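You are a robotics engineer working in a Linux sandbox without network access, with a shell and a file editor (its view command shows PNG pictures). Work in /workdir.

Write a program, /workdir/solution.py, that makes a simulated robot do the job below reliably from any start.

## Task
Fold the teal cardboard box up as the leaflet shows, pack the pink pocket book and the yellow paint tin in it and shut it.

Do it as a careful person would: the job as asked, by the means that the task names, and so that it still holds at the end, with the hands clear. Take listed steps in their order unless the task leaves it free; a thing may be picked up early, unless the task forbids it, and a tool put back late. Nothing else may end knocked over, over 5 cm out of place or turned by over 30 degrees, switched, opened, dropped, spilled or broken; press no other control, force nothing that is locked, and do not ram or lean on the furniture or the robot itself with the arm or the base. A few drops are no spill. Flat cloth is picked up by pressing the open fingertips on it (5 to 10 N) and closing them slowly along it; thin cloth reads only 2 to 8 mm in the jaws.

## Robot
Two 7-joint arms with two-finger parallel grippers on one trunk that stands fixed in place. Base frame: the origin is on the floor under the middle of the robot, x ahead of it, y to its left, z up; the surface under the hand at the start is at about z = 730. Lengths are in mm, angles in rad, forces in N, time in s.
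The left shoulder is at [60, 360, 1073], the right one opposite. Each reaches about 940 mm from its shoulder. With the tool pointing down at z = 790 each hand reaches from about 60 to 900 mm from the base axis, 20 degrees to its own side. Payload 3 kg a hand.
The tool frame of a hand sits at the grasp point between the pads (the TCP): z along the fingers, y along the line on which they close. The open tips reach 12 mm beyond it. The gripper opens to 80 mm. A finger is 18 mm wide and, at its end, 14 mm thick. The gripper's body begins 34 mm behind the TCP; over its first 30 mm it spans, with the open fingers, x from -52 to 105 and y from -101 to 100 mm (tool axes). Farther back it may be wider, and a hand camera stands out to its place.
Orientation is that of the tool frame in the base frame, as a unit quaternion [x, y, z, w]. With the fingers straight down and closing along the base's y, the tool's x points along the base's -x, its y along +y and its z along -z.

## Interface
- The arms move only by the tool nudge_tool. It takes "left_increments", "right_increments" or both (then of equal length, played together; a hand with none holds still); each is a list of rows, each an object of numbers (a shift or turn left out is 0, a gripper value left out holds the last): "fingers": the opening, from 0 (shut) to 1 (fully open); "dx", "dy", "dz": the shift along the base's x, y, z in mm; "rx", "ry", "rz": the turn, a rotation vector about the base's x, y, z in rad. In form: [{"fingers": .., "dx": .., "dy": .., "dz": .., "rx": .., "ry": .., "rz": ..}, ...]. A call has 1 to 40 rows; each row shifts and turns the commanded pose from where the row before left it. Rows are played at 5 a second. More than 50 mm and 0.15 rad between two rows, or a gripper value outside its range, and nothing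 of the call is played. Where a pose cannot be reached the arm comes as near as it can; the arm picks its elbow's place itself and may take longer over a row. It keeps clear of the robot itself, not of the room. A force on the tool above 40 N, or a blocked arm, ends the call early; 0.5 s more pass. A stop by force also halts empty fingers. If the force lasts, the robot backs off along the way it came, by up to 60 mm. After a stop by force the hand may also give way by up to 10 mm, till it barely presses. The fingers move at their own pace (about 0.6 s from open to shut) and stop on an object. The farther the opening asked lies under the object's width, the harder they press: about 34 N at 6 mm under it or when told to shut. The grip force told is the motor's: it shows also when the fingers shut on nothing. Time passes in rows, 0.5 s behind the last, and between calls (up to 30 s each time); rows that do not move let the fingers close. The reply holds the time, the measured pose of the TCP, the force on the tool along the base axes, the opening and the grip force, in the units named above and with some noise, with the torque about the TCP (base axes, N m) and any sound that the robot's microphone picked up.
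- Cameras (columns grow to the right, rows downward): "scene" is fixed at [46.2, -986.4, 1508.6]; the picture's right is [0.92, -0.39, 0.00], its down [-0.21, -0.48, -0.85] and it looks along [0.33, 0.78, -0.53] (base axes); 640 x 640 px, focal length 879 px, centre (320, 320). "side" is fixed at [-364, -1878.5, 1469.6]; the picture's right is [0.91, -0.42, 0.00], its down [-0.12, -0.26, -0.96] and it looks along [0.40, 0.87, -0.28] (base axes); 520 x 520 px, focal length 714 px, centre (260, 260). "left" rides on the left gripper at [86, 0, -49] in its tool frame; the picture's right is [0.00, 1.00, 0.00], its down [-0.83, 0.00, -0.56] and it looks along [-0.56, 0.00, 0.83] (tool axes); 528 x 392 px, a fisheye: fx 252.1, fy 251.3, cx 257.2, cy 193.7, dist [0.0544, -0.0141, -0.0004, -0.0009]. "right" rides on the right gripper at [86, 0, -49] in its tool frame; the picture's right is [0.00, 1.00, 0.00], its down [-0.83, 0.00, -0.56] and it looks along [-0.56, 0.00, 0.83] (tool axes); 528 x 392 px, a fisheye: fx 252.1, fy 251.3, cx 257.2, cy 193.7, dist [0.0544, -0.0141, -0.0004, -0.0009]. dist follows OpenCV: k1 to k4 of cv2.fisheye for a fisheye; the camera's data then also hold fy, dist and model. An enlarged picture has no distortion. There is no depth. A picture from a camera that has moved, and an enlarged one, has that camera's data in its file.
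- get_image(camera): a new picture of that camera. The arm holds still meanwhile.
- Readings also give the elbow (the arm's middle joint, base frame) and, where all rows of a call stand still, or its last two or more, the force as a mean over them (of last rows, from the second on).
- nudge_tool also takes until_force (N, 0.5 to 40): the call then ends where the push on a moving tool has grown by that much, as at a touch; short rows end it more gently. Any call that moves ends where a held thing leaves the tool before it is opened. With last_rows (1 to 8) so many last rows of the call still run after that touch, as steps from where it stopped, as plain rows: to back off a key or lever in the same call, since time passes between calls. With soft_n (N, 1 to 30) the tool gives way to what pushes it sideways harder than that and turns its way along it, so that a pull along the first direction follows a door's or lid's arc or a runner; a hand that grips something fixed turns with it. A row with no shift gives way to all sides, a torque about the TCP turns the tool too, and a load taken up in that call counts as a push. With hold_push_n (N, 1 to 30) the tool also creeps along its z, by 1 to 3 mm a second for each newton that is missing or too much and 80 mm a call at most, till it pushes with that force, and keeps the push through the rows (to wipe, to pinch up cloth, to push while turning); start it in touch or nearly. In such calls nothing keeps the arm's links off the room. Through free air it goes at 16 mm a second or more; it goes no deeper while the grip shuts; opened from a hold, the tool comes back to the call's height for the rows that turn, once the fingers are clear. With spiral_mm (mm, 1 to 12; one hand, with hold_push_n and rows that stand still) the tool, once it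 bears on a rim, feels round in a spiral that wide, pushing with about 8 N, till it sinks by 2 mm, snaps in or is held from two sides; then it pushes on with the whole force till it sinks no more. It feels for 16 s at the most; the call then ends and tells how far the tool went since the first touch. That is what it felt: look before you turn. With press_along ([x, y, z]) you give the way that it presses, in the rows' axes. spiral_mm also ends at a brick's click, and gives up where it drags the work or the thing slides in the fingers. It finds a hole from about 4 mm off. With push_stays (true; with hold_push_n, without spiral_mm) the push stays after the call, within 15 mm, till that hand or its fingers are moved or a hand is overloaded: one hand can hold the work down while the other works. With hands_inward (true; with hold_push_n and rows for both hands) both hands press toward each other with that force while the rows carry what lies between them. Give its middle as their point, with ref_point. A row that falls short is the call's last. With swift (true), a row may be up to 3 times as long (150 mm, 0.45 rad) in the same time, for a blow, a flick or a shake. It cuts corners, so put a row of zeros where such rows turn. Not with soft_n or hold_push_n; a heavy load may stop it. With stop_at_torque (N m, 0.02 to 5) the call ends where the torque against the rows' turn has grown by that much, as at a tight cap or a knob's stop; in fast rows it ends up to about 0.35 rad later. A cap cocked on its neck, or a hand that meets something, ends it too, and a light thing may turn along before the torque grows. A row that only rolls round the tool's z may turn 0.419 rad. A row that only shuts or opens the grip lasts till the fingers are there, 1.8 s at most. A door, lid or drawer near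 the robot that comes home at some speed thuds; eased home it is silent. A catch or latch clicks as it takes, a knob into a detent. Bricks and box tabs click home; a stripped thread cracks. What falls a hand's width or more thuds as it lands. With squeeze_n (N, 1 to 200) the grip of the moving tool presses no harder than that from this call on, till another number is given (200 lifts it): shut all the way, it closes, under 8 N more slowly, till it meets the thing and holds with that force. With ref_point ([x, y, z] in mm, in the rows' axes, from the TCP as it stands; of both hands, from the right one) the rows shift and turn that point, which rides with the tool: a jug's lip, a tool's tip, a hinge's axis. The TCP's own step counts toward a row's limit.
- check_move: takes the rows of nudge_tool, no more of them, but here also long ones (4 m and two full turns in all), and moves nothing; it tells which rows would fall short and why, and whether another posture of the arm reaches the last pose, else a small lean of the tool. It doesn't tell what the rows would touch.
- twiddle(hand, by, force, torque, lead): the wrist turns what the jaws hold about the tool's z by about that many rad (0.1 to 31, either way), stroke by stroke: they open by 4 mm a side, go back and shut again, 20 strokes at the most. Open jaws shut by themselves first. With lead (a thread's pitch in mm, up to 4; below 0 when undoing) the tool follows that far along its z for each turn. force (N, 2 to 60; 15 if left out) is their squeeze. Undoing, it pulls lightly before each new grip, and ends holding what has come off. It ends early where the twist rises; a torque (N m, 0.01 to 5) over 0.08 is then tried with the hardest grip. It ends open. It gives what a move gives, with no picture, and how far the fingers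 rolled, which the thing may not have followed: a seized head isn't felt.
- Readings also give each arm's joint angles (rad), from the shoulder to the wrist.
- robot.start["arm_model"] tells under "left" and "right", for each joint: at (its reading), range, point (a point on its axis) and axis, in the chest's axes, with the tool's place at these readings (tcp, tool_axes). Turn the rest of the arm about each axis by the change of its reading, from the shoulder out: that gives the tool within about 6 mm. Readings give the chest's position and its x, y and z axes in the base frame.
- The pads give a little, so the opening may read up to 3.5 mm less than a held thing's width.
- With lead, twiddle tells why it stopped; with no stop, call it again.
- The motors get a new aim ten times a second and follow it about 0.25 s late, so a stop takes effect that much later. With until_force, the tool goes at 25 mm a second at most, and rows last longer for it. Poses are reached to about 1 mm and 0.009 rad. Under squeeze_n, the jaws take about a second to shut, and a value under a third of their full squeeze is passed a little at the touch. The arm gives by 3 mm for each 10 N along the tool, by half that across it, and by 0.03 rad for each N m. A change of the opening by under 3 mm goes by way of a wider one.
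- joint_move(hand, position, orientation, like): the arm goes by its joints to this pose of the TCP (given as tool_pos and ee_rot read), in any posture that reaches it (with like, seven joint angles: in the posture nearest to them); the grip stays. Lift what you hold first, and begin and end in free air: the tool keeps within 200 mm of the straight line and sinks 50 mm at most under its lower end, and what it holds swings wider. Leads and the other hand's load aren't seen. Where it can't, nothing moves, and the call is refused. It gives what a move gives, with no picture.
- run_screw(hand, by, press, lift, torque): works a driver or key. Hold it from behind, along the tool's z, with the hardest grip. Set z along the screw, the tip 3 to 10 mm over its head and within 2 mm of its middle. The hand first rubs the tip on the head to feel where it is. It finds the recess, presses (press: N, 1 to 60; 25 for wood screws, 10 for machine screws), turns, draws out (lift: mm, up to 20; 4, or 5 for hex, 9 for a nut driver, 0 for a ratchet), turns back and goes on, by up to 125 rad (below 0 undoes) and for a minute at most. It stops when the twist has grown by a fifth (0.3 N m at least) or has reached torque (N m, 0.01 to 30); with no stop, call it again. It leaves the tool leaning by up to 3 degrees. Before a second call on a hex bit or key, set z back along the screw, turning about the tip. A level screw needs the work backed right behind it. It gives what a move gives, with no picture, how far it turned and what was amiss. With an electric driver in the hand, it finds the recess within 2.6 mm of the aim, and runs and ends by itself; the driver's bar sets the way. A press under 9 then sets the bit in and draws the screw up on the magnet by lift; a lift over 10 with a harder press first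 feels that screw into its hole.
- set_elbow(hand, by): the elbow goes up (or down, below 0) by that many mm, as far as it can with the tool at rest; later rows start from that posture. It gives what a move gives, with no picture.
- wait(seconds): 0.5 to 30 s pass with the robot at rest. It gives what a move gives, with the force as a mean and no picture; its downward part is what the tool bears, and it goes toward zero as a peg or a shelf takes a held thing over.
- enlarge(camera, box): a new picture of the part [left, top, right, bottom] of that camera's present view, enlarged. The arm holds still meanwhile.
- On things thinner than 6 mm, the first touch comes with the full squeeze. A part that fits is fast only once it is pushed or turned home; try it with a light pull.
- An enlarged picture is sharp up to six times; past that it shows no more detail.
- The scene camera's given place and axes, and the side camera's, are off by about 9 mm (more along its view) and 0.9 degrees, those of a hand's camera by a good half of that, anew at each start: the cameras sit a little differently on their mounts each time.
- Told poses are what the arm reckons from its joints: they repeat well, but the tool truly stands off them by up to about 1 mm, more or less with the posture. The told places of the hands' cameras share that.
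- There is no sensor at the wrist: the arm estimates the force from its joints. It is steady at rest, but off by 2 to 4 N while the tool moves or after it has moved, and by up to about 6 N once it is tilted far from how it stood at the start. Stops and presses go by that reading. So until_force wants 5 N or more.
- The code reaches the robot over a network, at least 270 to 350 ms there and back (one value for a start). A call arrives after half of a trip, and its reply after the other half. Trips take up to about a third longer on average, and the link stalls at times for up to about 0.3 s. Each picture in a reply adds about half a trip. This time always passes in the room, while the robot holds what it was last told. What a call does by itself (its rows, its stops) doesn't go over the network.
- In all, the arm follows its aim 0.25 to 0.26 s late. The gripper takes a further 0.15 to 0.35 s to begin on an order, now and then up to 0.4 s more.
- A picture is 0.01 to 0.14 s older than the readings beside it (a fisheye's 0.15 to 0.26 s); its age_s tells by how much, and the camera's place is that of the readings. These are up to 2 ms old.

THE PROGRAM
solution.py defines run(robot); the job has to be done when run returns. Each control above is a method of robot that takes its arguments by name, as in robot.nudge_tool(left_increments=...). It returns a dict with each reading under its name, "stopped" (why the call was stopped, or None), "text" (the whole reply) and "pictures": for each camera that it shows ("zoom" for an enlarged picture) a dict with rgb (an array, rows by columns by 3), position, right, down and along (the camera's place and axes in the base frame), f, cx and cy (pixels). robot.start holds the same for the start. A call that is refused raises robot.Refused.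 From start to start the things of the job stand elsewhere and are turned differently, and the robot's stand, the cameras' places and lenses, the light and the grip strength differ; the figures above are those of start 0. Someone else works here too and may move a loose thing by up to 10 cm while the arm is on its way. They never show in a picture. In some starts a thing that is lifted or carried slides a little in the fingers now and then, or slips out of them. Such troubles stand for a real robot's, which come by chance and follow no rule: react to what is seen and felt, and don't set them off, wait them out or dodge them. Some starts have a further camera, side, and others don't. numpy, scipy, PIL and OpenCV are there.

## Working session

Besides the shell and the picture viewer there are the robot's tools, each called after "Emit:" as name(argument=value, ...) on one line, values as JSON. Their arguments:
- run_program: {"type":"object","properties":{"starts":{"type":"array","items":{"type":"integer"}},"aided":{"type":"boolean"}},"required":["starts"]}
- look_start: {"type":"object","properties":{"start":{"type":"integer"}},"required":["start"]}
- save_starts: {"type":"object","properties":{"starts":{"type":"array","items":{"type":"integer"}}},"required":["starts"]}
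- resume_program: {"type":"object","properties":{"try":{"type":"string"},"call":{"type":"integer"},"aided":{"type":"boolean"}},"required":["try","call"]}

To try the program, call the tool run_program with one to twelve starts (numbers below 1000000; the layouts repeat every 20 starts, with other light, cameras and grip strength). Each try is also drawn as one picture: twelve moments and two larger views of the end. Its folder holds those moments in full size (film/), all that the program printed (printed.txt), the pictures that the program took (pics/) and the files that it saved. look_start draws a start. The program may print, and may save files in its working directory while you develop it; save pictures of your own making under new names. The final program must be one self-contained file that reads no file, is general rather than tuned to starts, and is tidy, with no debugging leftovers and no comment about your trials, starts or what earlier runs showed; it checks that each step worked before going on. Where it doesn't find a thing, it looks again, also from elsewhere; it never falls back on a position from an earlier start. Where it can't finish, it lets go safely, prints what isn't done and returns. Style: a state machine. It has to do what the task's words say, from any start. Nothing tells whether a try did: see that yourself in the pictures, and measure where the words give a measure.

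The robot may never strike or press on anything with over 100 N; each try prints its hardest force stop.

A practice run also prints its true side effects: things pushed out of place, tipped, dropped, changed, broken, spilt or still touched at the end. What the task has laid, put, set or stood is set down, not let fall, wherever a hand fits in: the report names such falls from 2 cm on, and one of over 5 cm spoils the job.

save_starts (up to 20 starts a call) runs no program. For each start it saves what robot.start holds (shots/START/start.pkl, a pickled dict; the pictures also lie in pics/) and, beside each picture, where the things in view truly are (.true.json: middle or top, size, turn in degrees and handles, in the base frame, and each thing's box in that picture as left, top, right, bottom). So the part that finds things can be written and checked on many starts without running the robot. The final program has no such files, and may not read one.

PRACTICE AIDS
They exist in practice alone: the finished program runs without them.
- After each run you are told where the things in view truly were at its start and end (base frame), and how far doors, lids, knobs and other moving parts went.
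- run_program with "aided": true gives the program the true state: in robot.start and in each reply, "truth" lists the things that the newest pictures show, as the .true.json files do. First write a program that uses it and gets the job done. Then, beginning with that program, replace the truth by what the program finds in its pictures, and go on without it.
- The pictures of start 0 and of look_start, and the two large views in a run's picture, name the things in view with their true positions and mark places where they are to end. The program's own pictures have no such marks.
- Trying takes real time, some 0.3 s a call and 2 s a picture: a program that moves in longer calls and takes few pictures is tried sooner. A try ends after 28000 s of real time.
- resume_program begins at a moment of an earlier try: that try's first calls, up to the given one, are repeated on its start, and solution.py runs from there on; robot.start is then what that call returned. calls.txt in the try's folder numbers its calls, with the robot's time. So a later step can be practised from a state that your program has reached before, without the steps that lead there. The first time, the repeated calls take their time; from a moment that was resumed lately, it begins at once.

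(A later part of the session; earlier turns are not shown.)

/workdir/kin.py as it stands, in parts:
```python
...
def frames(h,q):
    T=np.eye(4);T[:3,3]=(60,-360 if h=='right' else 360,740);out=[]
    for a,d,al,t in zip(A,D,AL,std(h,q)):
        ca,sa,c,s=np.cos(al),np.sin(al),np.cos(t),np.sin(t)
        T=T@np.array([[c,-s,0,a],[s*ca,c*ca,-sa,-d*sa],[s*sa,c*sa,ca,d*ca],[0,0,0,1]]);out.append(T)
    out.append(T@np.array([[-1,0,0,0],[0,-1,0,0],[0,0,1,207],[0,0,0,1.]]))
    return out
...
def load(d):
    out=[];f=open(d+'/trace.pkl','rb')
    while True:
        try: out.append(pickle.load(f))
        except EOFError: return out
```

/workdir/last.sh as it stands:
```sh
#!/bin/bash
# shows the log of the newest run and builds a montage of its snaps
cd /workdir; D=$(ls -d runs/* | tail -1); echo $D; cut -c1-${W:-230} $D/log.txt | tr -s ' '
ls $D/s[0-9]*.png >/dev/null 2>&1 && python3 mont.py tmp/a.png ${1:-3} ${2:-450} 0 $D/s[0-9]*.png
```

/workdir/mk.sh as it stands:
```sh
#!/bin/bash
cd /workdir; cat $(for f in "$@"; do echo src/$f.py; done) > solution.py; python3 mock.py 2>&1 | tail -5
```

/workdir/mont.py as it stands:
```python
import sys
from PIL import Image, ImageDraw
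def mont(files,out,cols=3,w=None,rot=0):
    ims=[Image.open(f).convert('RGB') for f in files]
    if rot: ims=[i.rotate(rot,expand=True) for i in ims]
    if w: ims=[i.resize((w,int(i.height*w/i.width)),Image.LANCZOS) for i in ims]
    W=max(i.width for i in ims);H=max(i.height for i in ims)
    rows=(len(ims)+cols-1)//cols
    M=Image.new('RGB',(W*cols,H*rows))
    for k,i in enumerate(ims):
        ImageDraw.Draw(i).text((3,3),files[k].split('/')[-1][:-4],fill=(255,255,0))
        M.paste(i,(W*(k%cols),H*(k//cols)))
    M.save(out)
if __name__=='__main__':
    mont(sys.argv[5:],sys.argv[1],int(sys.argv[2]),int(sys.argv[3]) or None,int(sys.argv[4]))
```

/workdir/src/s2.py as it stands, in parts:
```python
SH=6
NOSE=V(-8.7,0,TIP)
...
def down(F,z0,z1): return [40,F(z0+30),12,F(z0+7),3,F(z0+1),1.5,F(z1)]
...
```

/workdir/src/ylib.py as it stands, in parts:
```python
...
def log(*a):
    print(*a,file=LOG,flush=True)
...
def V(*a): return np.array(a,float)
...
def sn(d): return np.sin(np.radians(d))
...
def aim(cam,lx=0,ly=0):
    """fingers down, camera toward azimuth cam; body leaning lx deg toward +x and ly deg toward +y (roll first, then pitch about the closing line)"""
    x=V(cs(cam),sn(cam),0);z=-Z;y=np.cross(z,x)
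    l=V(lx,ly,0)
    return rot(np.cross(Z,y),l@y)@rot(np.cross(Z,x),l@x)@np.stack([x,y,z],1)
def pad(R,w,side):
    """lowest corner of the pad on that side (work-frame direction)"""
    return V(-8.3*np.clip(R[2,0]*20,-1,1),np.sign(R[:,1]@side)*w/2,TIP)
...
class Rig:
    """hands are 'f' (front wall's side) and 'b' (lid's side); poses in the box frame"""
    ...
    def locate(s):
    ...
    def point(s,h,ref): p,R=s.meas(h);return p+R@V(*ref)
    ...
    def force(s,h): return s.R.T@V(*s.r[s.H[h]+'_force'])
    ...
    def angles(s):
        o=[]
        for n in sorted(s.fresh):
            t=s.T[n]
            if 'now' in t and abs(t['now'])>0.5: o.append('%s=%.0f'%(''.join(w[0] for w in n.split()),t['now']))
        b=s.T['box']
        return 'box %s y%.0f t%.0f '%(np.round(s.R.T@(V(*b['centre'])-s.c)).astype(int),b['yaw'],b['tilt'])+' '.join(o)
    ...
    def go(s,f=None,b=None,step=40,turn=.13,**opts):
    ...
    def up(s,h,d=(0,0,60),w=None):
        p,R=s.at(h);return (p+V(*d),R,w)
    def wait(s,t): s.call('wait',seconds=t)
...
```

View /workdir/runs/038_start16/film.png

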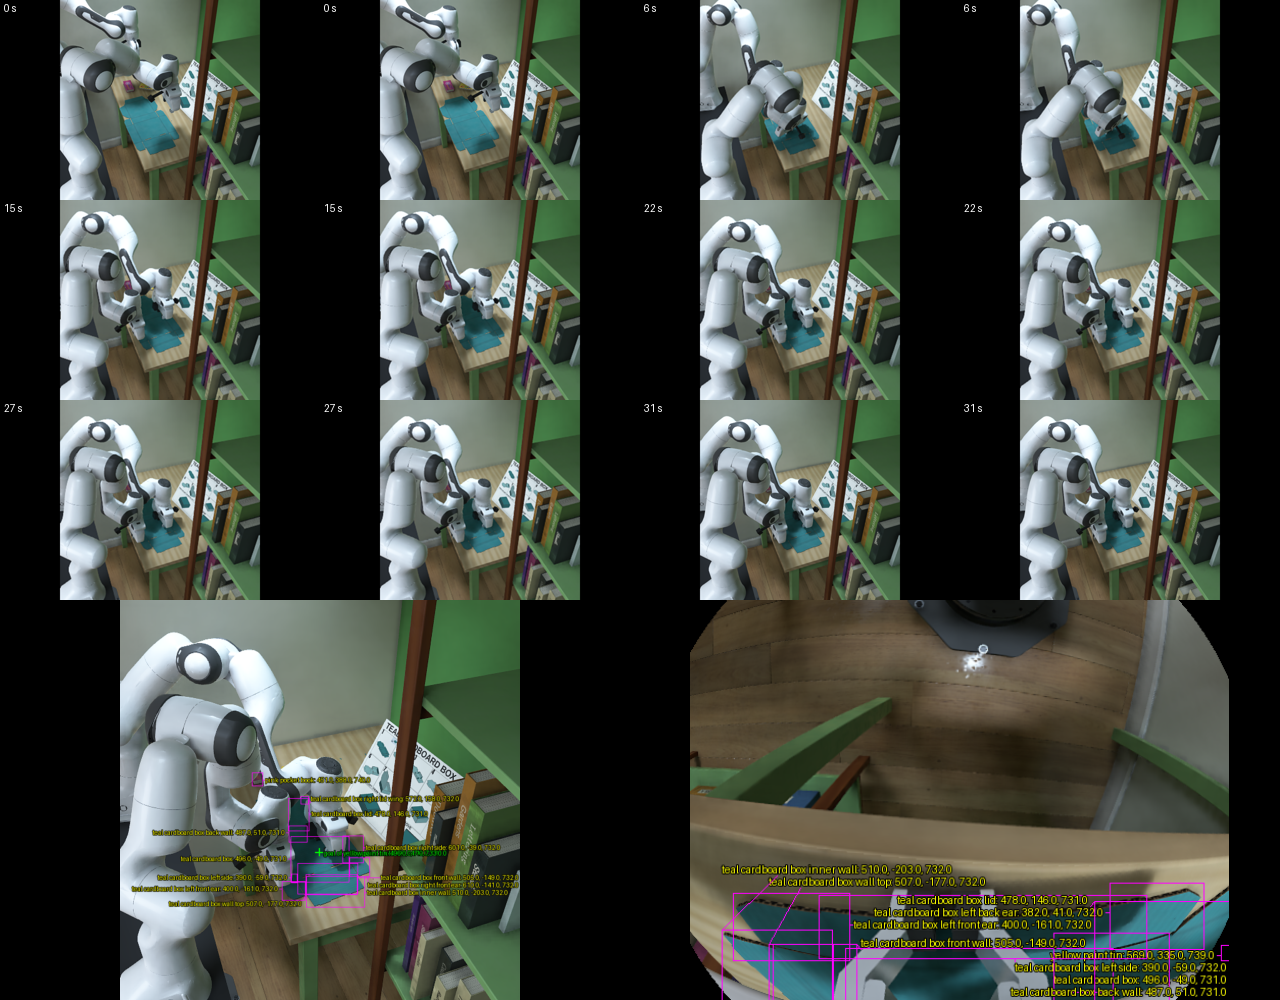

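```bash
cd /workdir; cat > clear.py <<'E'
from kin import *
from scipy.spatial.distance import cdist
def caps(a,b,r,d=12):
    a,b=np.array(a,float),np.array(b,float);n=int(np.linalg.norm(b-a)/d)+2
    return np.c_[np.linspace(a,b,n),np.full(n,r)]
def boxs(lo,hi,r=8):
    ax=[np.linspace(l+r,h-r,max(1,int((h-l-2*r)/9)+2)) for l,h in zip(lo,hi)]
    P=np.stack(np.meshgrid(*ax),-1).reshape(-1,3)
    k=np.zeros(len(P),bool)
    for i in range(3): k|=(P[:,i]==ax[i][0])|(P[:,i]==ax[i][-1])
    return np.c_[P[k],np.full(k.sum(),r)]
PARTS=[('elbow',3,caps((0,0,-60),(0,0,60),60)),('fore',4,np.r_[caps((0,0,-330),(0,0,-190),55),caps((0,40,-170),(0,85,-60),40)]),('bulge',4,caps((0,55,0),(0,85,0),49)),
 ('l6',5,caps((0,0,0),(80,0,0),49)),('wrist',6,caps((0,0,-45),(0,0,75),46)),('pilot',6,caps((0,0,78),(0,60,78),28)),
 ('body',7,np.r_[boxs((-20,-101,-60),(20,101,-34)),boxs((-27,-101,-100),(27,101,-52),14)]),('block',7,boxs((-52,-15,-82),(-25,15,-44))),
 ('cam',7,np.r_[caps((25,0,-85),(85,0,-72),9),caps((91,-4,-67),(91,4,-67),17)])]
def cloud(h,q,w):
    F=frames(h,q);o=[];n=[]
    fing=np.concatenate([np.r_[caps((0,s*(w/2+7),4),(0,s*(w/2+7),-4),8.5),caps((0,s*(w/2+9),-8),(0,s*(w/2+15),-26),10)] for s in(-1,1)])
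    for name,i,S in PARTS+[('finger',7,fing)]:
        o.append(np.c_[S[:,:3]@F[i][:3,:3].T+F[i][:3,3],S[:,3]]);n+=[name]*len(S)
    return np.concatenate(o),n
def gap(ql,wl,qr,wr):
    a,na=cloud('left',ql,wl);b,nb=cloud('right',qr,wr)
    D=cdist(a[:,:3],b[:,:3])-a[:,3:]-b[:,3];i,j=np.unravel_index(D.argmin(),D.shape)
    return D[i,j],na[i],nb[j]
if __name__=='__main__':
    import sys
    for d in sys.argv[1:]:
        try: tr=load(d)
        except Exception: continue
        o=[(*gap(r['left_joint angles'],r['left_width'],r['right_joint angles'],r['right_width']),i+1,'other arm' in r['text'],bool(r['stopped'])) for i,(n,k,r) in enumerate(tr) if 'left_width' in r]
        if o: print(d,'min %.0f %s %s call %d'%min(o)[:4],['%.0f %s %s c%d %s'%(*x[:4],'guard' if x[4] else 'stop') for x in o if x[4] or x[5]][:4])
E
python3 clear.py runs/0[123]*
```

```text
runs/015_start16 min 49 body body call 3 ['49 body body c3 stop']
runs/016_start16 min 29 block body call 16 []
runs/017_start16 min 10 body block call 2 ['10 body block c2 guard']
runs/018_start16 min 174 l6 bulge call 1 []
runs/019_start16 min 67 pilot block call 3 []
runs/020_start16 min -4 block body call 15 ['-3 body body c3 guard', '2 block body c5 guard', '-4 block body c7 guard', '3 block block c9 guard']
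runs/021_start16 min 2 block body call 7 ['9 body block c2 guard']
runs/022_start16 min -1 body block call 56 ['9 body block c2 guard']
runs/023_start16 min 3 block body call 6 ['3 block body c6 stop']
runs/024_start16 min 2 block body call 14 []
runs/025_start16 min 10 body block call 9 []
runs/026_start16 min 13 block body call 24 []
runs/027_start16 min -2 body body call 46 []
runs/028_start16 min -4 body body call 2 ['-4 body body c2 stop']
runs/029_start16 min -4 body body call 4 ['-3 body body c3 guard', '-4 body body c4 guard', '-4 body body c5 guard', '-3 body body c6 guard']
runs/030_start16 min 12 body body call 2 ['13 body body c3 stop']
runs/031_start16 min 117 block block call 2 ['117 block block c2 stop']
runs/032_start16 min 117 block block call 5 ['118 block block c11 stop']
runs/033_start16 min 89 block block call 35 []
runs/034_start16 min 13 body body call 2 ['13 body body c2 stop']
runs/035_start16 min 9 block body call 14 []
runs/036_start16 min 94 block block call 1 []
runs/037_start16 min 19 block block call 11 []
runs/038_start16 min 74 l6 wrist call 7 ['74 l6 wrist c7 stop']
```

```bash
cd /workdir; ls runs/038_start16/film; cat > tmp/ov.py <<'E'
import sys,json,glob;sys.path.insert(0,'.')
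from clear import *
import cv2
d='runs/038_start16';r=load(d)[-1][2]
c=json.load(open('shots/16/pics/000_scene.json'))
c=pickle.load(open('shots/16/start.pkl','rb'))['pictures']['scene']
im=cv2.imread(sorted(glob.glob(d+'/film/*scene*'))[-1]);k=1280/im.shape[1];im=cv2.resize(im,None,fx=k,fy=k,interpolation=cv2.INTER_CUBIC);o=im.copy()
for h in('left','right'):
    S,n=cloud(h,r[h+'_joint angles'],r[h+'_width'])
    for s,nn in zip(S,n):
        if nn in('body','block'): continue
        v=s[:3]-c['position'];z=v@c['along']
        cv2.circle(o,(int(2*(v@c['right']/z*c['f']+c['cx'])),int(2*(v@c['down']/z*c['f']+c['cy']))),int(2*s[3]*c['f']/z),(0,0,255) if nn=='bulge' else (0,255,0),1)
cv2.imwrite('tmp/a.png',np.hstack([im[100:1000,100:850],o[100:1000,100:850]]))
E
python3 tmp/ov.py
```

```text
00_0s.png
01_0s.png
02_6s.png
03_6s.png
04_15s.png
05_15s.png
06_22s.png
07_22s.png
08_27s.png
09_27s.png
10_31s.png
11_31s.pngTraceback (most recent call last):
  File "/workdir/tmp/ov.py", line 7, in <module>
    im=cv2.imread(sorted(glob.glob(d+'/film/*scene*'))[-1]);k=1280/im.shape[1];im=cv2.resize(im,None,fx=k,fy=k,interpolation=cv2.INTER_CUBIC);o=im.copy()
                  ~~~~~~~~~~~~~~~~~~~~~~~~~~~~~~~~~~~~^^^^
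IndexError: list index out of range
```

View /workdir/tmp/a.png

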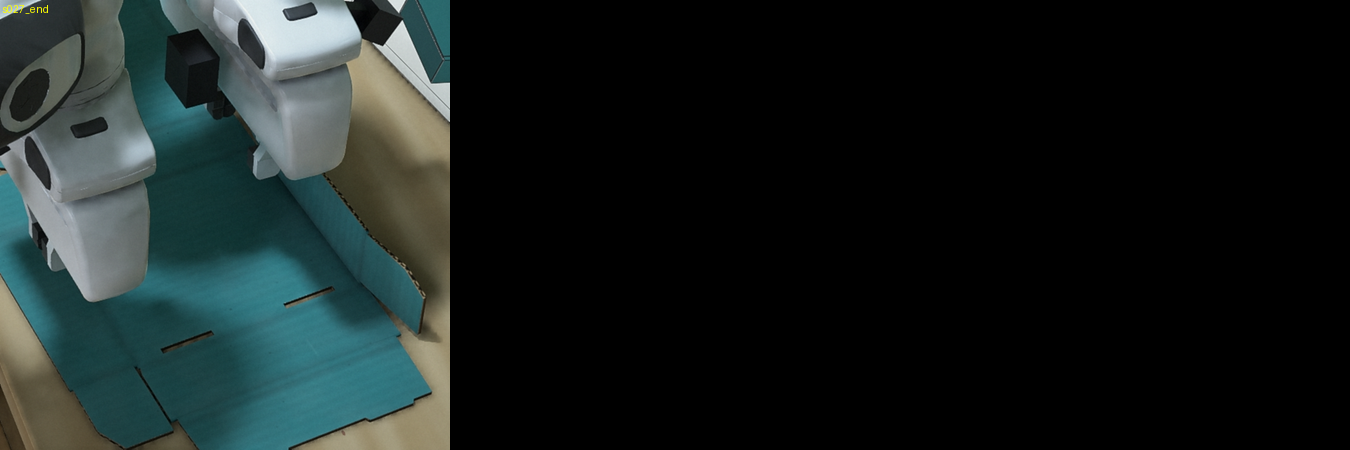

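```bash
cd /workdir; sed -i "s#/film/\*scene\*#/film/*#" tmp/ov.py; python3 tmp/ov.py
```

```text
(no output)
```

View /workdir/tmp/a.png

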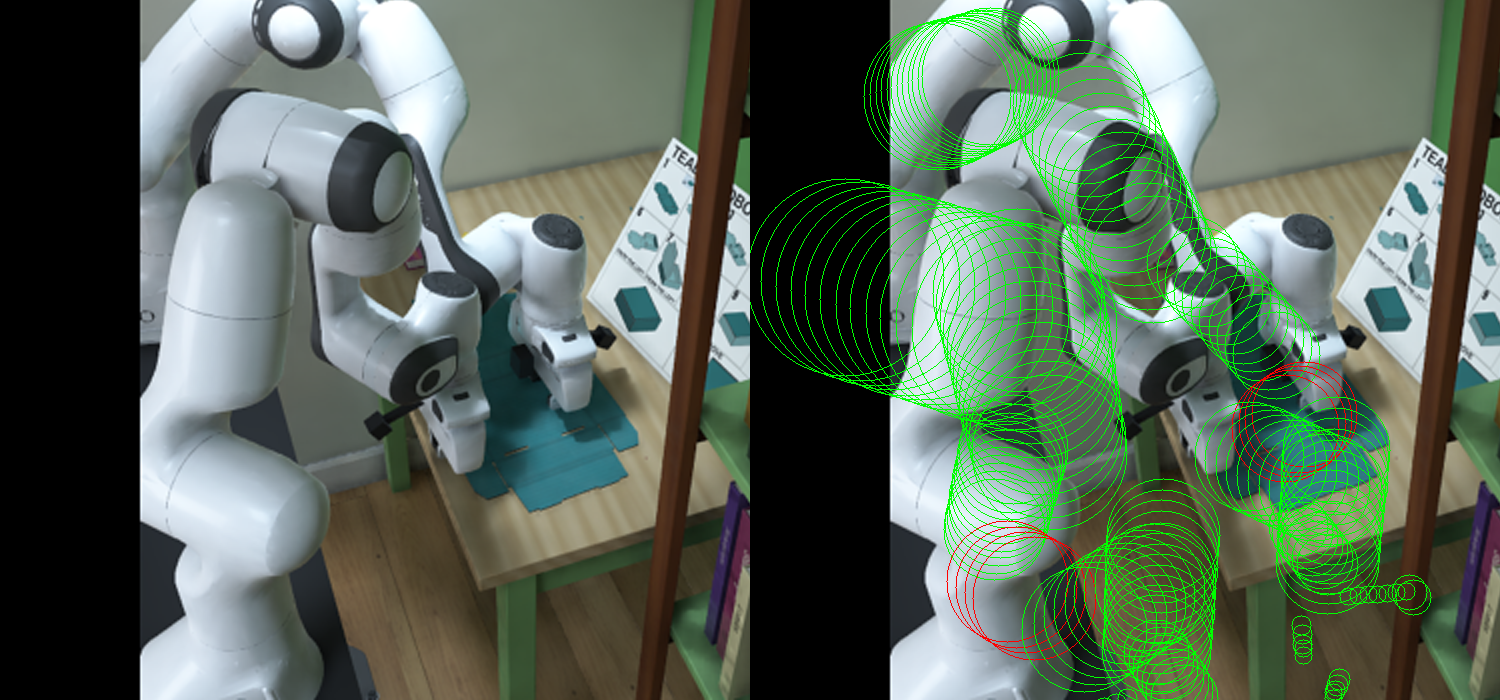

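```bash
cd /workdir; python3 - <<'E'
s=open('clear.py').read()
s=s.replace("        o.append(np.c_[S[:,:3]@F","        if h=='left' and name in('fore','bulge','pilot'): S=S*[1,-1,1,1]\n        o.append(np.c_[S[:,:3]@F")
open('clear.py','w').write(s)
E
python3 clear.py runs/01[78]* runs/02[12]* runs/03[78]*; python3 - <<'E'
from clear import *
r=load('runs/038_start16')[-1][2]
for h in('left','right'):
    S,n=cloud(h,r[h+'_joint angles'],6);n=np.array(n);print(h,S[n=='pilot'][[0,-1]],S[n=='bulge'][[0,-1]])
for n,k,r in load('runs/037_start16'):
    if 'left_width' in r: print('%.0f %s %s'%gap(r['left_joint angles'],r['left_width'],r['right_joint angles'],r['right_width']),end='; ')
E
cat runs/018_start16/log.txt | cut -c1-250 | head -20
```

```text
runs/017_start16 min 10 body block call 2 ['10 body block c2 guard']
runs/018_start16 min 132 bulge bulge call 1 []
runs/021_start16 min 2 block body call 7 ['9 body block c2 guard']
runs/022_start16 min -1 body block call 56 ['9 body block c2 guard']
runs/037_start16 min -5 bulge wrist call 4 []
runs/038_start16 min -4 bulge wrist call 7 ['-4 bulge wrist c7 stop']
left [[543.41 -26.11 874.71  28.  ]
 [548.84 -85.86 874.75  28.  ]] [[452.37  14.71 957.78  49.  ]
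 [427.88  -2.55 959.27  49.  ]]
right [[ 370.46  -80.5   871.72   28.  ]
 [ 376.05 -140.24  871.67   28.  ]] [[274.45 -78.87 959.08  49.  ]
 [258.85 -53.28 960.35  49.  ]]
13 bulge wrist; 3 bulge wrist; -0 bulge wrist; -5 bulge wrist; 4 bulge wrist; -3 bulge wrist; -2 bulge wrist; -2 bulge wrist; -3 bulge wrist; 1 bulge wrist; -0 bulge wrist; 12 bulge wrist; 8 bulge wrist; 37 bulge wrist; 33 bulge wrist; 26 bulge wrist; 36 bulge wrist; 13 bulge wrist; 12 bulge wrist; 12 bulge wrist; 9 bulge wrist; 9 bulge wrist; 9 bulge wrist; 14 bulge body; 17 bulge wrist; 0.38 right hand would fall short: row 1 (row 1: the arm would meet the other arm; short by 97.0 mm and 0.0 rad; no clear posture reaches the last pose from here) ['stopped', 'text', 'right hand would fall short', 'truth', 'pictures']
0.5 right hand would fall short: row 7, 8, 9, 10, 11, 12, 13, 14, 15 (row 7: the arm would meet the other arm; short by 9.0 mm and 0.0 rad; no clear posture reaches the last pose from here) ['stopped', 'text', 'right hand would fall short', 'truth', 
0.57 every row is in reach ['stopped', 'text', 'every row is in reach', 'truth', 'pictures']
0.47 every row is in reach ['stopped', 'text', 'every row is in reach', 'truth', 'pictures']
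```

```bash
cd /workdir; cat > tmp/g1.py <<'E'
import sys;sys.path.insert(0,'.')
from clear import *
import os;os.chdir('/tmp/mock');exec(open('/workdir/src/ylib.py').read())
Wt=np.array([1,1,.05,1,1,1,1])
def sol(h,p,R):
    q=np.array([.6,.4,0,2.2,0,.5,0.]);best=None
    for q7 in(-2.5,-.8,1):
        q[6]=q7;a,e=ik(h,q,p,R,60,Wt)
        if e<1e-3: return a
    return a
def test(tag,f,b):
    o=[]
    for cx,cy in((370,-50),(495,-50),(640,-50),(370,50),(640,50)):
        c=V(cx,cy,730)
        o.append('%.0f %s/%s'%gap(sol('left',b[0]+c,b[1]),b[2],sol('right',f[0]+c,f[1]),f[2]))
    print(tag,o)
if __name__=='__main__':
  for y in(20,45):
    for l in(0,6):
        test('yb y%d l%d'%(y,l),P((-50,-y,0),aim(180,-l),6),P((50,y,25),aim(0,l),6))
        test('yb y%d l%d pick'%(y,l),P((-138,-y,0),aim(180,2),6),P((50,y,0),aim(0,l),6))
  for y in(24,45):
    for l in(6,12):
        test('xb y%d l%d'%(y,l),P((-65,-y,20),aim(-90,0,-l),6),P((65,y,20),aim(90,0,l),6))
        test('xb y%d l%d pick'%(y,l),P((-148,-y,0),aim(-90,2,-l),6),P((30,y,0),aim(90,0,l),6))
        test('xb y%d l%d pick'%(y,l),P((-30,-y,0),aim(-90,0,-l),6),P((148,y,0),aim(90,-2,l),6))
E
python3 tmp/g1.py
```

```text
yb y20 l0 ['-43 bulge/wrist', '-59 bulge/wrist', '-71 bulge/wrist', '-59 bulge/wrist', '-81 bulge/wrist']
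yb y20 l0 pick ['-16 bulge/wrist', '-25 bulge/wrist', '-39 fore/wrist', '-24 bulge/wrist', '-48 fore/wrist']
yb y20 l6 ['-64 bulge/wrist', '-72 bulge/wrist', '-77 bulge/wrist', '-77 bulge/wrist', '-74 bulge/wrist']
yb y20 l6 pick ['-11 bulge/wrist', '-17 fore/wrist', '-32 fore/wrist', '-11 bulge/wrist', '-33 fore/wrist']
yb y45 l0 ['1 bulge/wrist', '-17 bulge/wrist', '-32 bulge/wrist', '-18 bulge/wrist', '-47 bulge/wrist']
yb y45 l0 pick ['18 bulge/wrist', '4 bulge/wrist', '-4 bulge/wrist', '3 bulge/wrist', '-16 fore/wrist']
yb y45 l6 ['-20 bulge/wrist', '-29 bulge/wrist', '-37 bulge/wrist', '-38 bulge/wrist', '-49 bulge/wrist']
yb y45 l6 pick ['13 bulge/wrist', '8 bulge/wrist', '3 fore/wrist', '4 bulge/wrist', '-9 fore/wrist']
xb y24 l6 ['-42 bulge/l6', '-48 bulge/wrist', '-54 bulge/wrist', '-65 bulge/wrist', '-64 bulge/wrist']
xb y24 l6 pick ['-23 bulge/wrist', '-26 bulge/wrist', '-28 bulge/wrist', '-22 bulge/wrist', '-35 fore/wrist']
xb y24 l6 pick ['-24 bulge/wrist', '-27 bulge/wrist', '-34 bulge/wrist', '-30 bulge/wrist', '-40 fore/wrist']
xb y24 l12 ['-33 bulge/l6', '-25 bulge/l6', '-21 bulge/l6', '-30 bulge/wrist', '-32 bulge/wrist']
xb y24 l12 pick ['-78 bulge/l6', '-4 bulge/l6', '-2 bulge/wrist', '11 body/body', '-5 bulge/wrist']
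xb y24 l12 pick ['-6 fore/fore', '-3 bulge/wrist', '-0 fore/bulge', '3 bulge/wrist', '-6 bulge/wrist']
xb y45 l6 ['-12 bulge/bulge', '-11 bulge/wrist', '-16 bulge/wrist', '-35 bulge/wrist', '-30 bulge/wrist']
xb y45 l6 pick ['4 bulge/wrist', '4 bulge/wrist', '0 bulge/wrist', '-5 bulge/wrist', '-8 bulge/wrist']
xb y45 l6 pick ['6 bulge/wrist', '2 bulge/wrist', '-2 bulge/wrist', '-8 bulge/wrist', '-7 bulge/wrist']
xb y45 l12 ['-43 bulge/bulge', '-10 bulge/bulge', '5 fore/bulge', '-2 bulge/wrist', '3 bulge/wrist']
xb y45 l12 pick ['-1 bulge/bulge', '2 fore/bulge', '26 fore/bulge', '46 bulge/wrist', '23 bulge/wrist']
xb y45 l12 pick ['-11 fore/fore', '18 fore/bulge', '24 fore/bulge', '26 bulge/wrist', '24 bulge/wrist']
```

```bash
cd /workdir; python3 - <<'E'
from clear import *
for d in('037','035'):
  for i,(n,k,r) in enumerate(load('runs/%s_start16'%d)):
    if 'left_width' in r and i%2==0: print(i,np.array(r['left_joint angles']),np.array(r['left_elbow']).round(),np.array(r['right_joint angles']),np.array(r['right_elbow']).round(),'%.0f %s %s'%gap(r['left_joint angles'],r['left_width'],r['right_joint angles'],r['right_width']))
E
```

```text
0 [ 0.2   0.82  0.45  1.62 -0.46  0.8  -2.21] [ 330.  269. 1233.] [ 0.8   0.31 -0.15  2.5  -0.05  0.24  0.61] [ 191. -243. 1349.] 13 bulge wrist
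2 [ 0.25  0.94  0.38  1.61 -0.54  0.67 -2.14] [ 344.  256. 1198.] [ 0.73  0.52 -0.08  2.41  0.01  0.15  0.56] [ 236. -212. 1305.] -0 bulge wrist
4 [ 0.22  0.95  0.41  1.59 -0.56  0.7  -2.14] [ 346.  261. 1196.] [ 0.73  0.52 -0.08  2.41  0.01  0.14  0.55] [ 236. -212. 1305.] 4 bulge wrist
6 [-0.07  0.96  0.78  1.76 -0.78  0.86 -1.97] [ 355.  321. 1207.] [ 0.73  0.52 -0.08  2.41  0.01  0.14  0.55] [ 236. -212. 1305.] -2 bulge wrist
8 [-0.06  0.96  0.78  1.77 -0.78  0.84 -1.96] [ 355.  320. 1206.] [ 0.73  0.52 -0.08  2.41  0.01  0.14  0.55] [ 236. -212. 1305.] -3 bulge wrist
10 [-0.08  0.98  0.8   1.77 -0.82  0.86 -1.94] [ 358.  325. 1201.] [ 0.73  0.52 -0.08  2.41  0.01  0.14  0.55] [ 236. -212. 1305.] -0 bulge wrist
12 [-0.07  0.91  0.78  1.72 -0.85  0.86 -1.95] [ 348.  322. 1221.] [ 0.76  0.32 -0.12  2.47 -0.01  0.29  0.57] [ 195. -245. 1347.] 8 bulge wrist
14 [-0.04  0.96  0.73  1.84 -0.87  0.75 -1.85] [ 356.  316. 1205.] [0.74 0.43 0.02 2.61 0.1  0.13 0.55] [ 211. -220. 1326.] 33 bulge wrist
16 [-0.04  0.96  0.73  1.84 -0.87  0.75 -1.85] [ 356.  316. 1204.] [0.75 0.41 0.01 2.63 0.1  0.13 0.56] [ 206. -222. 1331.] 36 bulge wrist
18 [-0.04  0.96  0.73  1.84 -0.87  0.75 -1.85] [ 356.  316. 1205.] [ 0.84  0.42 -0.16  2.52  0.02  0.12  0.58] [ 204. -217. 1329.] 12 bulge wrist
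20 [-0.04  0.96  0.73  1.84 -0.87  0.75 -1.85] [ 356.  316. 1204.] [ 0.83  0.45 -0.15  2.5   0.02  0.11  0.57] [ 211. -213. 1323.] 9 bulge wrist
22 [-0.04  0.96  0.73  1.84 -0.87  0.75 -1.85] [ 356.  315. 1204.] [ 0.82  0.46 -0.14  2.49  0.03  0.11  0.57] [ 214. -212. 1320.] 9 bulge wrist
24 [-0.13  0.84  0.85  1.9  -0.79  0.84 -1.89] [ 337.  333. 1243.] [ 0.76  0.22 -0.04  2.61  0.09  0.34  0.53] [ 171. -259. 1363.] 17 bulge wrist
0 [ 0.2   0.52  0.38  2.28 -0.04  0.25 -0.93] [ 274.  286. 1309.] [-0.12  0.36  0.62  2.69 -0.1   0.07 -1.09] [ 237. -333. 1346.] 89 body block
2 [ 0.37  0.73  0.28  2.05 -0.09  0.25 -0.81] [ 303.  241. 1256.] [-0.1   0.43  0.68  2.62 -0.06  0.21 -1.04] [ 254. -327. 1334.] 12 body body
4 [ 0.39  0.87  0.17  1.77 -0.13  0.28 -0.88] [ 325.  234. 1216.] [ 0.12  0.59  0.39  2.39 -0.18  0.13 -1.04] [ 295. -299. 1292.] 14 body body
6 [ 0.37  0.8   0.2   1.78 -0.13  0.34 -0.88] [ 317.  242. 1236.] [ 0.05  0.51  0.47  2.42 -0.15  0.19 -1.05] [ 275. -312. 1314.] 14 body body
8 [ 0.31  0.73  0.3   1.88 -0.07  0.42 -0.9 ] [ 310.  255. 1255.] [ 0.04  0.41  0.53  2.62 -0.15  0.07 -0.99] [ 248. -310. 1335.] 17 body body
10 [ 0.33  0.72  0.29  1.97 -0.07  0.35 -0.86] [ 305.  250. 1259.] [ 0.07  0.48  0.47  2.53 -0.18  0.1  -1.01] [ 268. -308. 1319.] 12 body body
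12 [ 0.34  0.72  0.29  1.98 -0.07  0.33 -0.86] [ 305.  248. 1257.] [ 0.08  0.5   0.45  2.51 -0.19  0.09 -1.01] [ 274. -306. 1314.] 11 body body
14 [ 0.34  0.73  0.29  1.98 -0.08  0.32 -0.85] [ 306.  247. 1256.] [ 0.09  0.52  0.44  2.5  -0.19  0.09 -1.01] [ 276. -305. 1311.] 9 block body
```

```bash
cd /workdir; sed -i 's/q=np.array(\[.6,.4,0,2.2,0,.5,0.\])/q=np.array([-.1,.6,Q3,2.2,-.5,.5,0.])/; s/^Wt=.*/Wt=np.array([1,1,.001,1,1,1,1]);Q3=float(sys.argv[1]) if len(sys.argv)>1 else .9/' tmp/g1.py; python3 tmp/g1.py 0.9;  python3 tmp/g1.py 1.2 | head -8; python3 - <<'E'
import sys;sys.path.insert(0,'tmp')
import g1
from g1 import *
for q3 in(.9,1.2):
  g1.Q3=q3
  for p in((230,-90),(370,-90),(500,-90),(640,-90),(780,0),(370,-220),(600,-220)):
    q=sol('right',V(*p,745),aim(-90));print(q3,p,q,frames('right',q)[3][:3,3].round(),frames('right',q)[4][:3,3].round())
E
```

```text
yb y20 l0 ['13 block/block', '7 bulge/wrist', '-28 bulge/wrist', '13 block/block', '-31 bulge/wrist']
yb y20 l0 pick ['569 bulge/elbow', '37 bulge/wrist', '-2 bulge/wrist', '67 bulge/wrist', '-4 bulge/wrist']
yb y20 l6 ['13 block/block', '-2 bulge/wrist', '-38 bulge/wrist', '13 block/block', '-42 bulge/wrist']
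yb y20 l6 pick ['567 bulge/elbow', '35 bulge/wrist', '2 bulge/wrist', '59 bulge/wrist', '0 bulge/wrist']
yb y45 l0 ['21 block/body', '21 block/body', '21 bulge/wrist', '21 block/body', '16 bulge/wrist']
yb y45 l0 pick ['111 wrist/l6', '78 bulge/wrist', '38 bulge/wrist', '106 bulge/wrist', '34 bulge/wrist']
yb y45 l6 ['21 block/body', '21 block/body', '11 bulge/wrist', '21 block/body', '6 bulge/wrist']
yb y45 l6 pick ['105 bulge/wrist', '73 bulge/wrist', '37 bulge/wrist', '96 bulge/wrist', '34 bulge/wrist']
xb y24 l6 ['-6 body/body', '-6 body/body', '-6 body/body', '-6 body/body', '-6 bulge/wrist']
xb y24 l6 pick ['-6 body/body', '-6 body/body', '-6 body/body', '-6 body/body', '-6 body/body']
xb y24 l6 pick ['-6 body/body', '-6 body/body', '736 elbow/bulge', '-6 body/body', '-15 bulge/wrist']
xb y24 l12 ['10 bulge/bulge', '11 body/body', '11 body/body', '11 body/body', '11 body/body']
xb y24 l12 pick ['11 body/body', '11 body/body', '11 body/body', '595 l6/elbow', '11 body/body']
xb y24 l12 pick ['5 bulge/bulge', '11 body/body', '15 body/body', '11 body/body', '11 body/body']
xb y45 l6 ['-9 bulge/bulge', '27 block/body', '27 body/block', '27 block/body', '27 block/body']
xb y45 l6 pick ['36 body/body', '36 body/body', '36 body/body', '32 bulge/bulge', '36 body/body']
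xb y45 l6 pick ['-11 bulge/bulge', '36 body/body', '6 bulge/wrist', '36 body/body', '21 bulge/wrist']
xb y45 l12 ['38 block/body', '3 wrist/bulge', '38 block/body', '38 block/body', '38 block/body']
xb y45 l12 pick ['53 body/body', '26 bulge/bulge', '53 body/body', '53 body/body', '53 body/body']
xb y45 l12 pick ['39 bulge/bulge', '53 body/body', '51 bulge/wrist', '53 body/body', '53 body/body']
yb y20 l0 ['598 bulge/elbow', '13 block/block', '-21 bulge/wrist', '13 block/block', '-23 bulge/wrist']
yb y20 l0 pick ['77 bulge/wrist', '46 bulge/wrist', '3 bulge/wrist', '71 bulge/wrist', '2 bulge/wrist']
yb y20 l6 ['13 block/block', '13 block/block', '-29 bulge/wrist', '13 block/block', '-31 bulge/wrist']
yb y20 l6 pick ['80 bulge/wrist', '48 bulge/wrist', '8 bulge/wrist', '72 bulge/wrist', '7 bulge/wrist']
yb y45 l0 ['21 block/body', '21 block/body', '21 block/body', '145 body/wrist', '21 block/body']
yb y45 l0 pick ['409 wrist/elbow', '438 wrist/elbow', '44 bulge/wrist', '109 bulge/wrist', '41 bulge/wrist']
yb y45 l6 ['21 block/body', '21 block/body', '21 bulge/wrist', '404 elbow/body', '17 bulge/wrist']
yb y45 l6 pick ['410 pilot/elbow', '445 pilot/elbow', '45 bulge/wrist', '109 bulge/wrist', '43 bulge/wrist']
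0.9 (230, -90) [ 0.3  0.7  0.9  2.6  1.7 -0.5 -2.2] [ 278. -226. 1276.] [159. -39. 952.]
0.9 (370, -90) [-0.4  0.8  0.9  2.5 -1.4  0.6  0.1] [ 320. -409. 1264.] [ 379. -178.  952.]
0.9 (500, -90) [-0.4  0.9  0.9  2.2 -1.2  0.7 -0.2] [ 343. -425. 1223.] [ 480. -176.  952.]
0.9 (640, -90) [-0.4  1.1  0.9  1.7 -1.1  0.9 -0.5] [ 370. -409. 1163.] [ 596. -166.  952.]
0.9 (780, 0) [ 0.3  1.6  0.9  0.4 -0.9  1.3 -1. ] [ 345. -213. 1011.] [700. -55. 954.]
0.9 (370, -220) [-0.8  0.7  0.9  2.7 -1.6  0.5 -0.1] [ 270. -493. 1285.] [ 364. -308.  952.]
0.9 (600, -220) [-0.7  1.   0.9  2.  -1.2  0.8 -0.6] [ 327. -495. 1204.] [ 552. -293.  952.]
1.2 (230, -90) [-0.1  1.2  1.2  2.6  1.6 -0.6 -2.3] [ 369. -300. 1161.] [164. -28. 966.]
1.2 (370, -90) [ 2.9  1.7  1.2  0.1  2.9 -0.6 -3.6] [-257. -349.  994.] [-619. -205.  948.]
1.2 (500, -90) [-0.7  1.4  1.2  2.2 -1.6  1.1 -0.2] [ 348. -508. 1113.] [ 486. -177.  952.]
1.2 (640, -90) [-0.5  1.4  1.2  1.7 -1.5  1.2 -0.5] [ 372. -457. 1088.] [ 602. -169.  952.]
1.2 (780, 0) [ 0.5  1.7  1.2  0.1 -1.2  1.4 -1.2] [ 286. -138.  994.] [640.  26. 948.]
1.2 (370, -220) [-0.6  1.   1.2  2.6  1.4 -0.6 -2.7] [ 341. -458. 1208.] [ 330. -138.  980.]
1.2 (600, -220) [-0.4  1.7  1.2  2.5 -2.1  3.1 -1.2] [ 372. -416.  995.] [253. -48. 927.]
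```

```bash
cd /workdir; cat > src/e12.py <<'E'
def run(robot):
    g=Rig(robot)
    g.go(f=[g.up('f'),P((-140,-45,30),aim(180),SH)],b=[P((100,120,150),aim(90),SH),P((50,45,70),aim(0,4),78)])
    H=lambda z,x=0:P((50+x,45,z),aim(0,4),78)
    g.go(b=down(H,3,-8))
    def trial(tag,R,ref,pre,dz,w=SH,step=3.5):
        g.locate()
        F=lambda r,z:P((-81.5-r,-45,z),R,w,ref)
        rz=lambda:V(-81.5-g.point('f',ref)[0],g.point('f',ref)[2])
        try:
            g.go(f=[F(53,12),3,F(53,1),1.5,F(53,-dz),2,F(48,-dz),1.5,F(48-pre,-dz+.27*pre)]);a=rz();Fa=g.force('f')
            g.go(f=F(48-pre-.5,7+.27*pre),step=step);b=rz();an=g.a('left side');Fb=g.force('f')
            g.wait(2);an2=g.a('left side')
            log(tag,'pre',pre,'dz',dz,'edge',a,np.round(Fa),'lift',b,np.round(Fb),'ang',an,an2,'slip %.1f'%(b[1]-48*sn(an)),g.angles()[:18])
        except SystemExit: log(tag,'stop');g.go(b=down(H,3,-8))
        g.go(f=F(53,12))
    for lean in(-6,-2,0,2):
        for pre,dz in((4,2),(7,2)):
            trial('narrow %d'%lean,aim(180,-lean),NOSE,pre,dz)
    g.go(f=P((-160,-45,20),aim(-90),SH))
    for lean in(-6,-2,0):
        for pre,dz in((4,2),(7,2)):
            R=aim(-90,-lean);trial('outer %d'%lean,R,pad(R,27+SH,X),pre,dz)
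E
./mk.sh ylib s2 e12
```

```text
mock ok, 129 s
```

Emit:
resume_program(try="033_start16", call=4, aided=true)

```text
start 16: the program ran to its end; ended at 138 s after 50 calls; force stops 9, the hardest at 40 N; side effects: bx is still touched; bx back is still touched; picture: runs/039_start16/film.png
truly, at the start (base frame, mm): teal cardboard box middle [464.0, -48.0, 731.0], turned 3.0 degrees; pink pocket book middle [451.0, 388.0, 740.0], turned 88.0 degrees; teal cardboard box inside top [464.0, -47.0, 733.0], turned 3.0 degrees; yellow paint tin middle [569.0, 335.0, 739.0], turned -33.0 degrees; teal cardboard box right front ear middle [574.0, -145.0, 731.0], turned to -0.0 degrees (shut 90.0, open 0.0); teal cardboard box front wall middle [469.0, -149.0, 731.0], turned to -0.0 degrees (shut 90.0, open 0.0); teal cardboard box wall top middle [470.0, -176.0, 731.0], turned to -0.0 degrees (shut 90.0, open 0.0); teal cardboard box inner wall middle [472.0, -203.0, 731.0], turned to 0.0 degrees (shut 90.0, open 0.0); teal cardboard box right side middle [569.0, -43.0, 731.0], turned to -0.0 degrees (shut 90.0, open 0.0); teal cardboard box left front ear middle [364.0, -156.0, 731.0], turned to -0.0 degrees (shut 90.0, open 0.0); teal cardboard box left side middle [358.0, -54.0, 731.0], turned to -0.0 degrees (shut 90.0, open 0.0); teal cardboard box right back ear middle [564.0, 57.0, 731.0], turned to 0.0 degrees (shut 90.0, open 0.0); teal cardboard box back wall middle [459.0, 52.0, 731.0], turned to -0.0 degrees (shut 90.0, open 0.0); teal cardboard box lid flap middle [449.0, 239.0, 731.0], turned to 0.0 degrees (shut 90.0, open 0.0); box leaflet middle [810.0, -33.0, 863.0], turned -80.0 degrees; teal cardboard box lid middle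 [454.0, 148.0, 731.0], turned to 0.0 degrees (shut 90.0, open 0.0)
truly, at the end (base frame, mm): teal cardboard box middle [514.0, -54.0, 731.0], turned 8.0 degrees; pink pocket book middle [451.0, 388.0, 740.0], turned 88.0 degrees; teal cardboard box inside top [513.0, -52.0, 733.0], turned 8.0 degrees; yellow paint tin middle [569.0, 335.0, 739.0], turned -33.0 degrees; teal cardboard box left side middle [409.0, -69.0, 732.0], turned to 0.1 degrees (shut 90.0, open 0.0); teal cardboard box back wall middle [500.0, 46.0, 731.0], turned to 0.1 degrees (shut 90.0, open 0.0); teal cardboard box right side middle [618.0, -39.0, 732.0], turned to 0.1 degrees (shut 90.0, open 0.0); teal cardboard box left front ear middle [423.0, -170.0, 732.0], turned to 0.0 degrees (shut 90.0, open 0.0); teal cardboard box right back ear middle [604.0, 60.0, 732.0], turned to 0.2 degrees (shut 90.0, open 0.0); teal cardboard box front wall middle [528.0, -154.0, 732.0], turned to 0.0 degrees (shut 90.0, open 0.0); teal cardboard box left back ear middle [395.0, 31.0, 732.0], turned to 0.1 degrees (shut 90.0, open 0.0); teal cardboard box lid middle [486.0, 140.0, 732.0], turned to -0.0 degrees (shut 90.0, open 0.0); teal cardboard box right front ear middle [632.0, -141.0, 732.0], turned to 0.0 degrees (shut 90.0, open 0.0); teal cardboard box right lid wing middle [580.0, 156.0, 732.0], turned to 0.1 degrees (shut 90.0, open 0.0); teal cardboard box wall top middle [531.0, -181.0, 732.0], turned to -0.0 degrees (shut 90.0, open 0.0); teal cardboard box inner wall middle [535.0, -208.0, 732.0], turned to -0.0 degrees (shut 90.0, open 0.0)
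truly, parts that move: teal cardboard box right front ear turns from 90 (shut) to 0 (open) degrees: -0 at the start, -0 to -0 on the way, 0 at the end; teal cardboard box front wall turns from 90 (shut) to 0 (open) degrees: -0 at the start, -0 to -0 on the way, 0 at the end; teal cardboard box wall top turns from 90 (shut) to 0 (open) degrees: -0 at the start, -0 to -0 on the way, -0 at the end; teal cardboard box inner wall turns from 90 (shut) to 0 (open) degrees: 0 at the start, 0 to 0 on the way, -0 at the end; teal cardboard box right side turns from 90 (shut) to 0 (open) degrees: -0 at the start, -0 to 0.1 on the way, 0.1 at the end; teal cardboard box left front ear turns from 90 (shut) to 0 (open) degrees: -0 at the start, -0 to -0 on the way, 0 at the end; teal cardboard box left side turns from 90 (shut) to 0 (open) degrees: -0 at the start, -0 to 7.5 on the way, 0.1 at the end; teal cardboard box right back ear turns from 90 (shut) to 0 (open) degrees: 0 at the start, 0 to 0.2 on the way, 0.2 at the end
```

```bash
cd /workdir; ./last.sh; python3 clear.py $(ls -d runs/* | tail -1)
```

```text
runs/039_start16
3 STOP: f e[-7.6 0.2 1.1] F[0 0 1] w6.0 b e[ 0.9 -1.5 11.3] F[3 2 2] w78.5 | box [0 0 1] y5 t0 stopped in row 11 (right hand): the force on the tool passed its limit at 40 N (the readings are from after the stop); the commanded
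narrow -6 stop
6 STOP: f e[-9.4 0.3 0.3] F[ 1 -1 2] w6.0 b e[ 0.7 -1.2 11.3] F[2 0 3] w78.5 | box [0 0 1] y5 t0 stopped in row 11 (right hand): the force on the tool passed its limit at 40 N (the readings are from after the stop); the comman
narrow -6 stop
9 STOP: f e[-7.2 0.3 0.9] F[0 1 0] w6.0 b e[ 1.4 -1. 11.4] F[3 1 2] w78.5 | box [1 0 1] y5 t0 stopped in row 11 (right hand): the force on the tool passed its limit at 40 N (the readings are from after the stop); the commanded
narrow -2 stop
12 STOP: f e[-8.7 -0.1 0. ] F[0 0 1] w6.0 b e[ 1.2 -0.1 11.3] F[1 0 4] w78.2 | box [0 0 1] y5 t0 stopped in row 11 (right hand): the force on the tool passed its limit at 40 N (the readings are from after the stop); the commande
narrow -2 stop
15 STOP: f e[-10. 0.4 1.1] F[0 0 0] w6.0 b e[ 0.9 0.2 11.3] F[2 3 2] w78.5 | box [0 0 1] y5 t0 stopped in row 8 (right hand): the force on the tool passed its limit at 40 N (the readings are from after the stop); the comman
narrow 0 stop
18 STOP: f e[-7.9 0.8 0.2] F[-1 -1 0] w6.0 b e[ 1.8 -0.9 11.2] F[2 1 1] w78.5 | box [0 0 1] y5 t0 stopped in row 11 (right hand): the force on the tool passed its limit at 40 N (the readings are from after the stop); the comma
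narrow 0 stop
21 STOP: f e[-5.5 0.2 1.5] F[1 0 4] w6.0 b e[ 0. -1.1 11.2] F[0 1 2] w78.5 | box [0 0 1] y5 t0 stopped in row 12 (right hand): the force on the tool passed its limit at 40 N (the readings are from after the stop); the commande
narrow 2 stop
24 STOP: f e[-3.4 -1.1 0.8] F[-2 -1 0] w5.8 b e[ 3.8 -1. 11.3] F[1 3 2] w78.5 | box [ 3 -1 1] y6 t0 stopped in row 15 (right hand): the force on the tool passed its limit at 40 N (the readings are from after the stop); the co
narrow 2 stop
outer -6 pre 4 dz 2 edge [47.7 0. ] [-9. -1. 10.] lift [46.5 5.8] [-6. -1. -0.] ang 7.0 7.0 slip -0.1 box [ 1 -1 1] y6 
outer -6 pre 7 dz 2 edge [47. -0.2] [-11. -1. 9.] lift [45.2 5.7] [-9. -1. -2.] ang 7.0 7.0 slip -0.2 box [3 0 1] y7 t0 
outer -2 pre 4 dz 2 edge [47.6 0. ] [-8. -1. 8.] lift [47.3 5.4] [-6. -1. -1.] ang 6.4 6.4 slip 0.0 box [0 0 1] y7 t0 
outer -2 pre 7 dz 2 edge [47.1 -0. ] [-14. 2. 9.] lift [45.6 5.5] [-11. -2. -1.] ang 6.5 6.6 slip 0.1 box [ 1 -1 1] y7 
44 STOP: f e[-3.8 1.2 1.5] F[1 0 1] w6.0 b e[ 3.7 -1.8 11.3] F[2 1 1] w78.5 | box [1 1 1] y8 t0 stopped in row 12 (right hand): the force on the tool passed its limit at 40 N (the readings are from after the stop); the commande
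outer 0 stop
outer 0 pre 7 dz 2 edge [46.3 -0. ] [-12. -0. 7.] lift [44.1 6.2] [-6. -2. -2.] ang 7.5 7.5 slip -0.1 box [ 3 -1 1] y8 
runs/039_start16 min 35 bulge wrist call 6 ['37 bulge wrist c3 stop', '35 bulge wrist c6 stop', '45 bulge wrist c9 stop', '45 bulge wrist c12 stop']
```

```bash
cd /workdir; cat > src/e12.py <<'E'
def run(robot):
    g=Rig(robot)
    g.go(f=[g.up('f'),P((-160,-45,30),aim(-90),SH)],b=[P((100,120,150),aim(90),SH),P((50,45,70),aim(0,4),78)])
    H=lambda z,x=0:P((50+x,45,z),aim(0,4),78)
    g.go(b=down(H,3,-8))
    def trial(tag,R,ref,pre,z,w=SH,step=3.5):
        g.locate()
        F=lambda r,z:P((-81.5-r,-45,z),R,w,ref)
        rz=lambda:V(-81.5-g.point('f',ref)[0],g.point('f',ref)[2])
        try:
            g.go(f=[F(53,12),3,F(53,2.5),1.5,F(53,z),2,F(48,z),1.5,F(48-pre,z+.15*pre)]);a=rz();Fa=g.force('f')
            g.go(f=F(48-pre-.5,7+z+.27*pre),step=step);b=rz();an=g.a('left side');Fb=g.force('f')
            log(tag,'pre',pre,'z',z,'edge',a,np.round(Fa),'lift',b,np.round(Fb),'ang',an,'slip %.1f'%(b[1]-a[1]-48*sn(an)),g.angles()[:18])
        except SystemExit: log(tag,z,'stop');g.go(b=down(H,3,-8))
        g.go(f=F(53,12))
    for lean in(-6,-2):
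        for z in(-.7,0,.7,1.4,2.1):
            R=aim(-90,-lean);trial('outer %d'%lean,R,pad(R,27+SH,X),5,z)
    for z in(-.7,0,.7,1.4):
        R=aim(-90,3,-12);trial('outer pitched',R,pad(R,27+SH,X),5,z)
    g.go(f=P((-150,-45,20),aim(180),SH))
    for lean in(-6,0):
        for z in(-.7,0,.7,1.4):
            trial('narrow %d'%lean,aim(180,-lean),NOSE,5,z)
E
./mk.sh ylib s2 e12
```

```text
mock ok, 151 s
```

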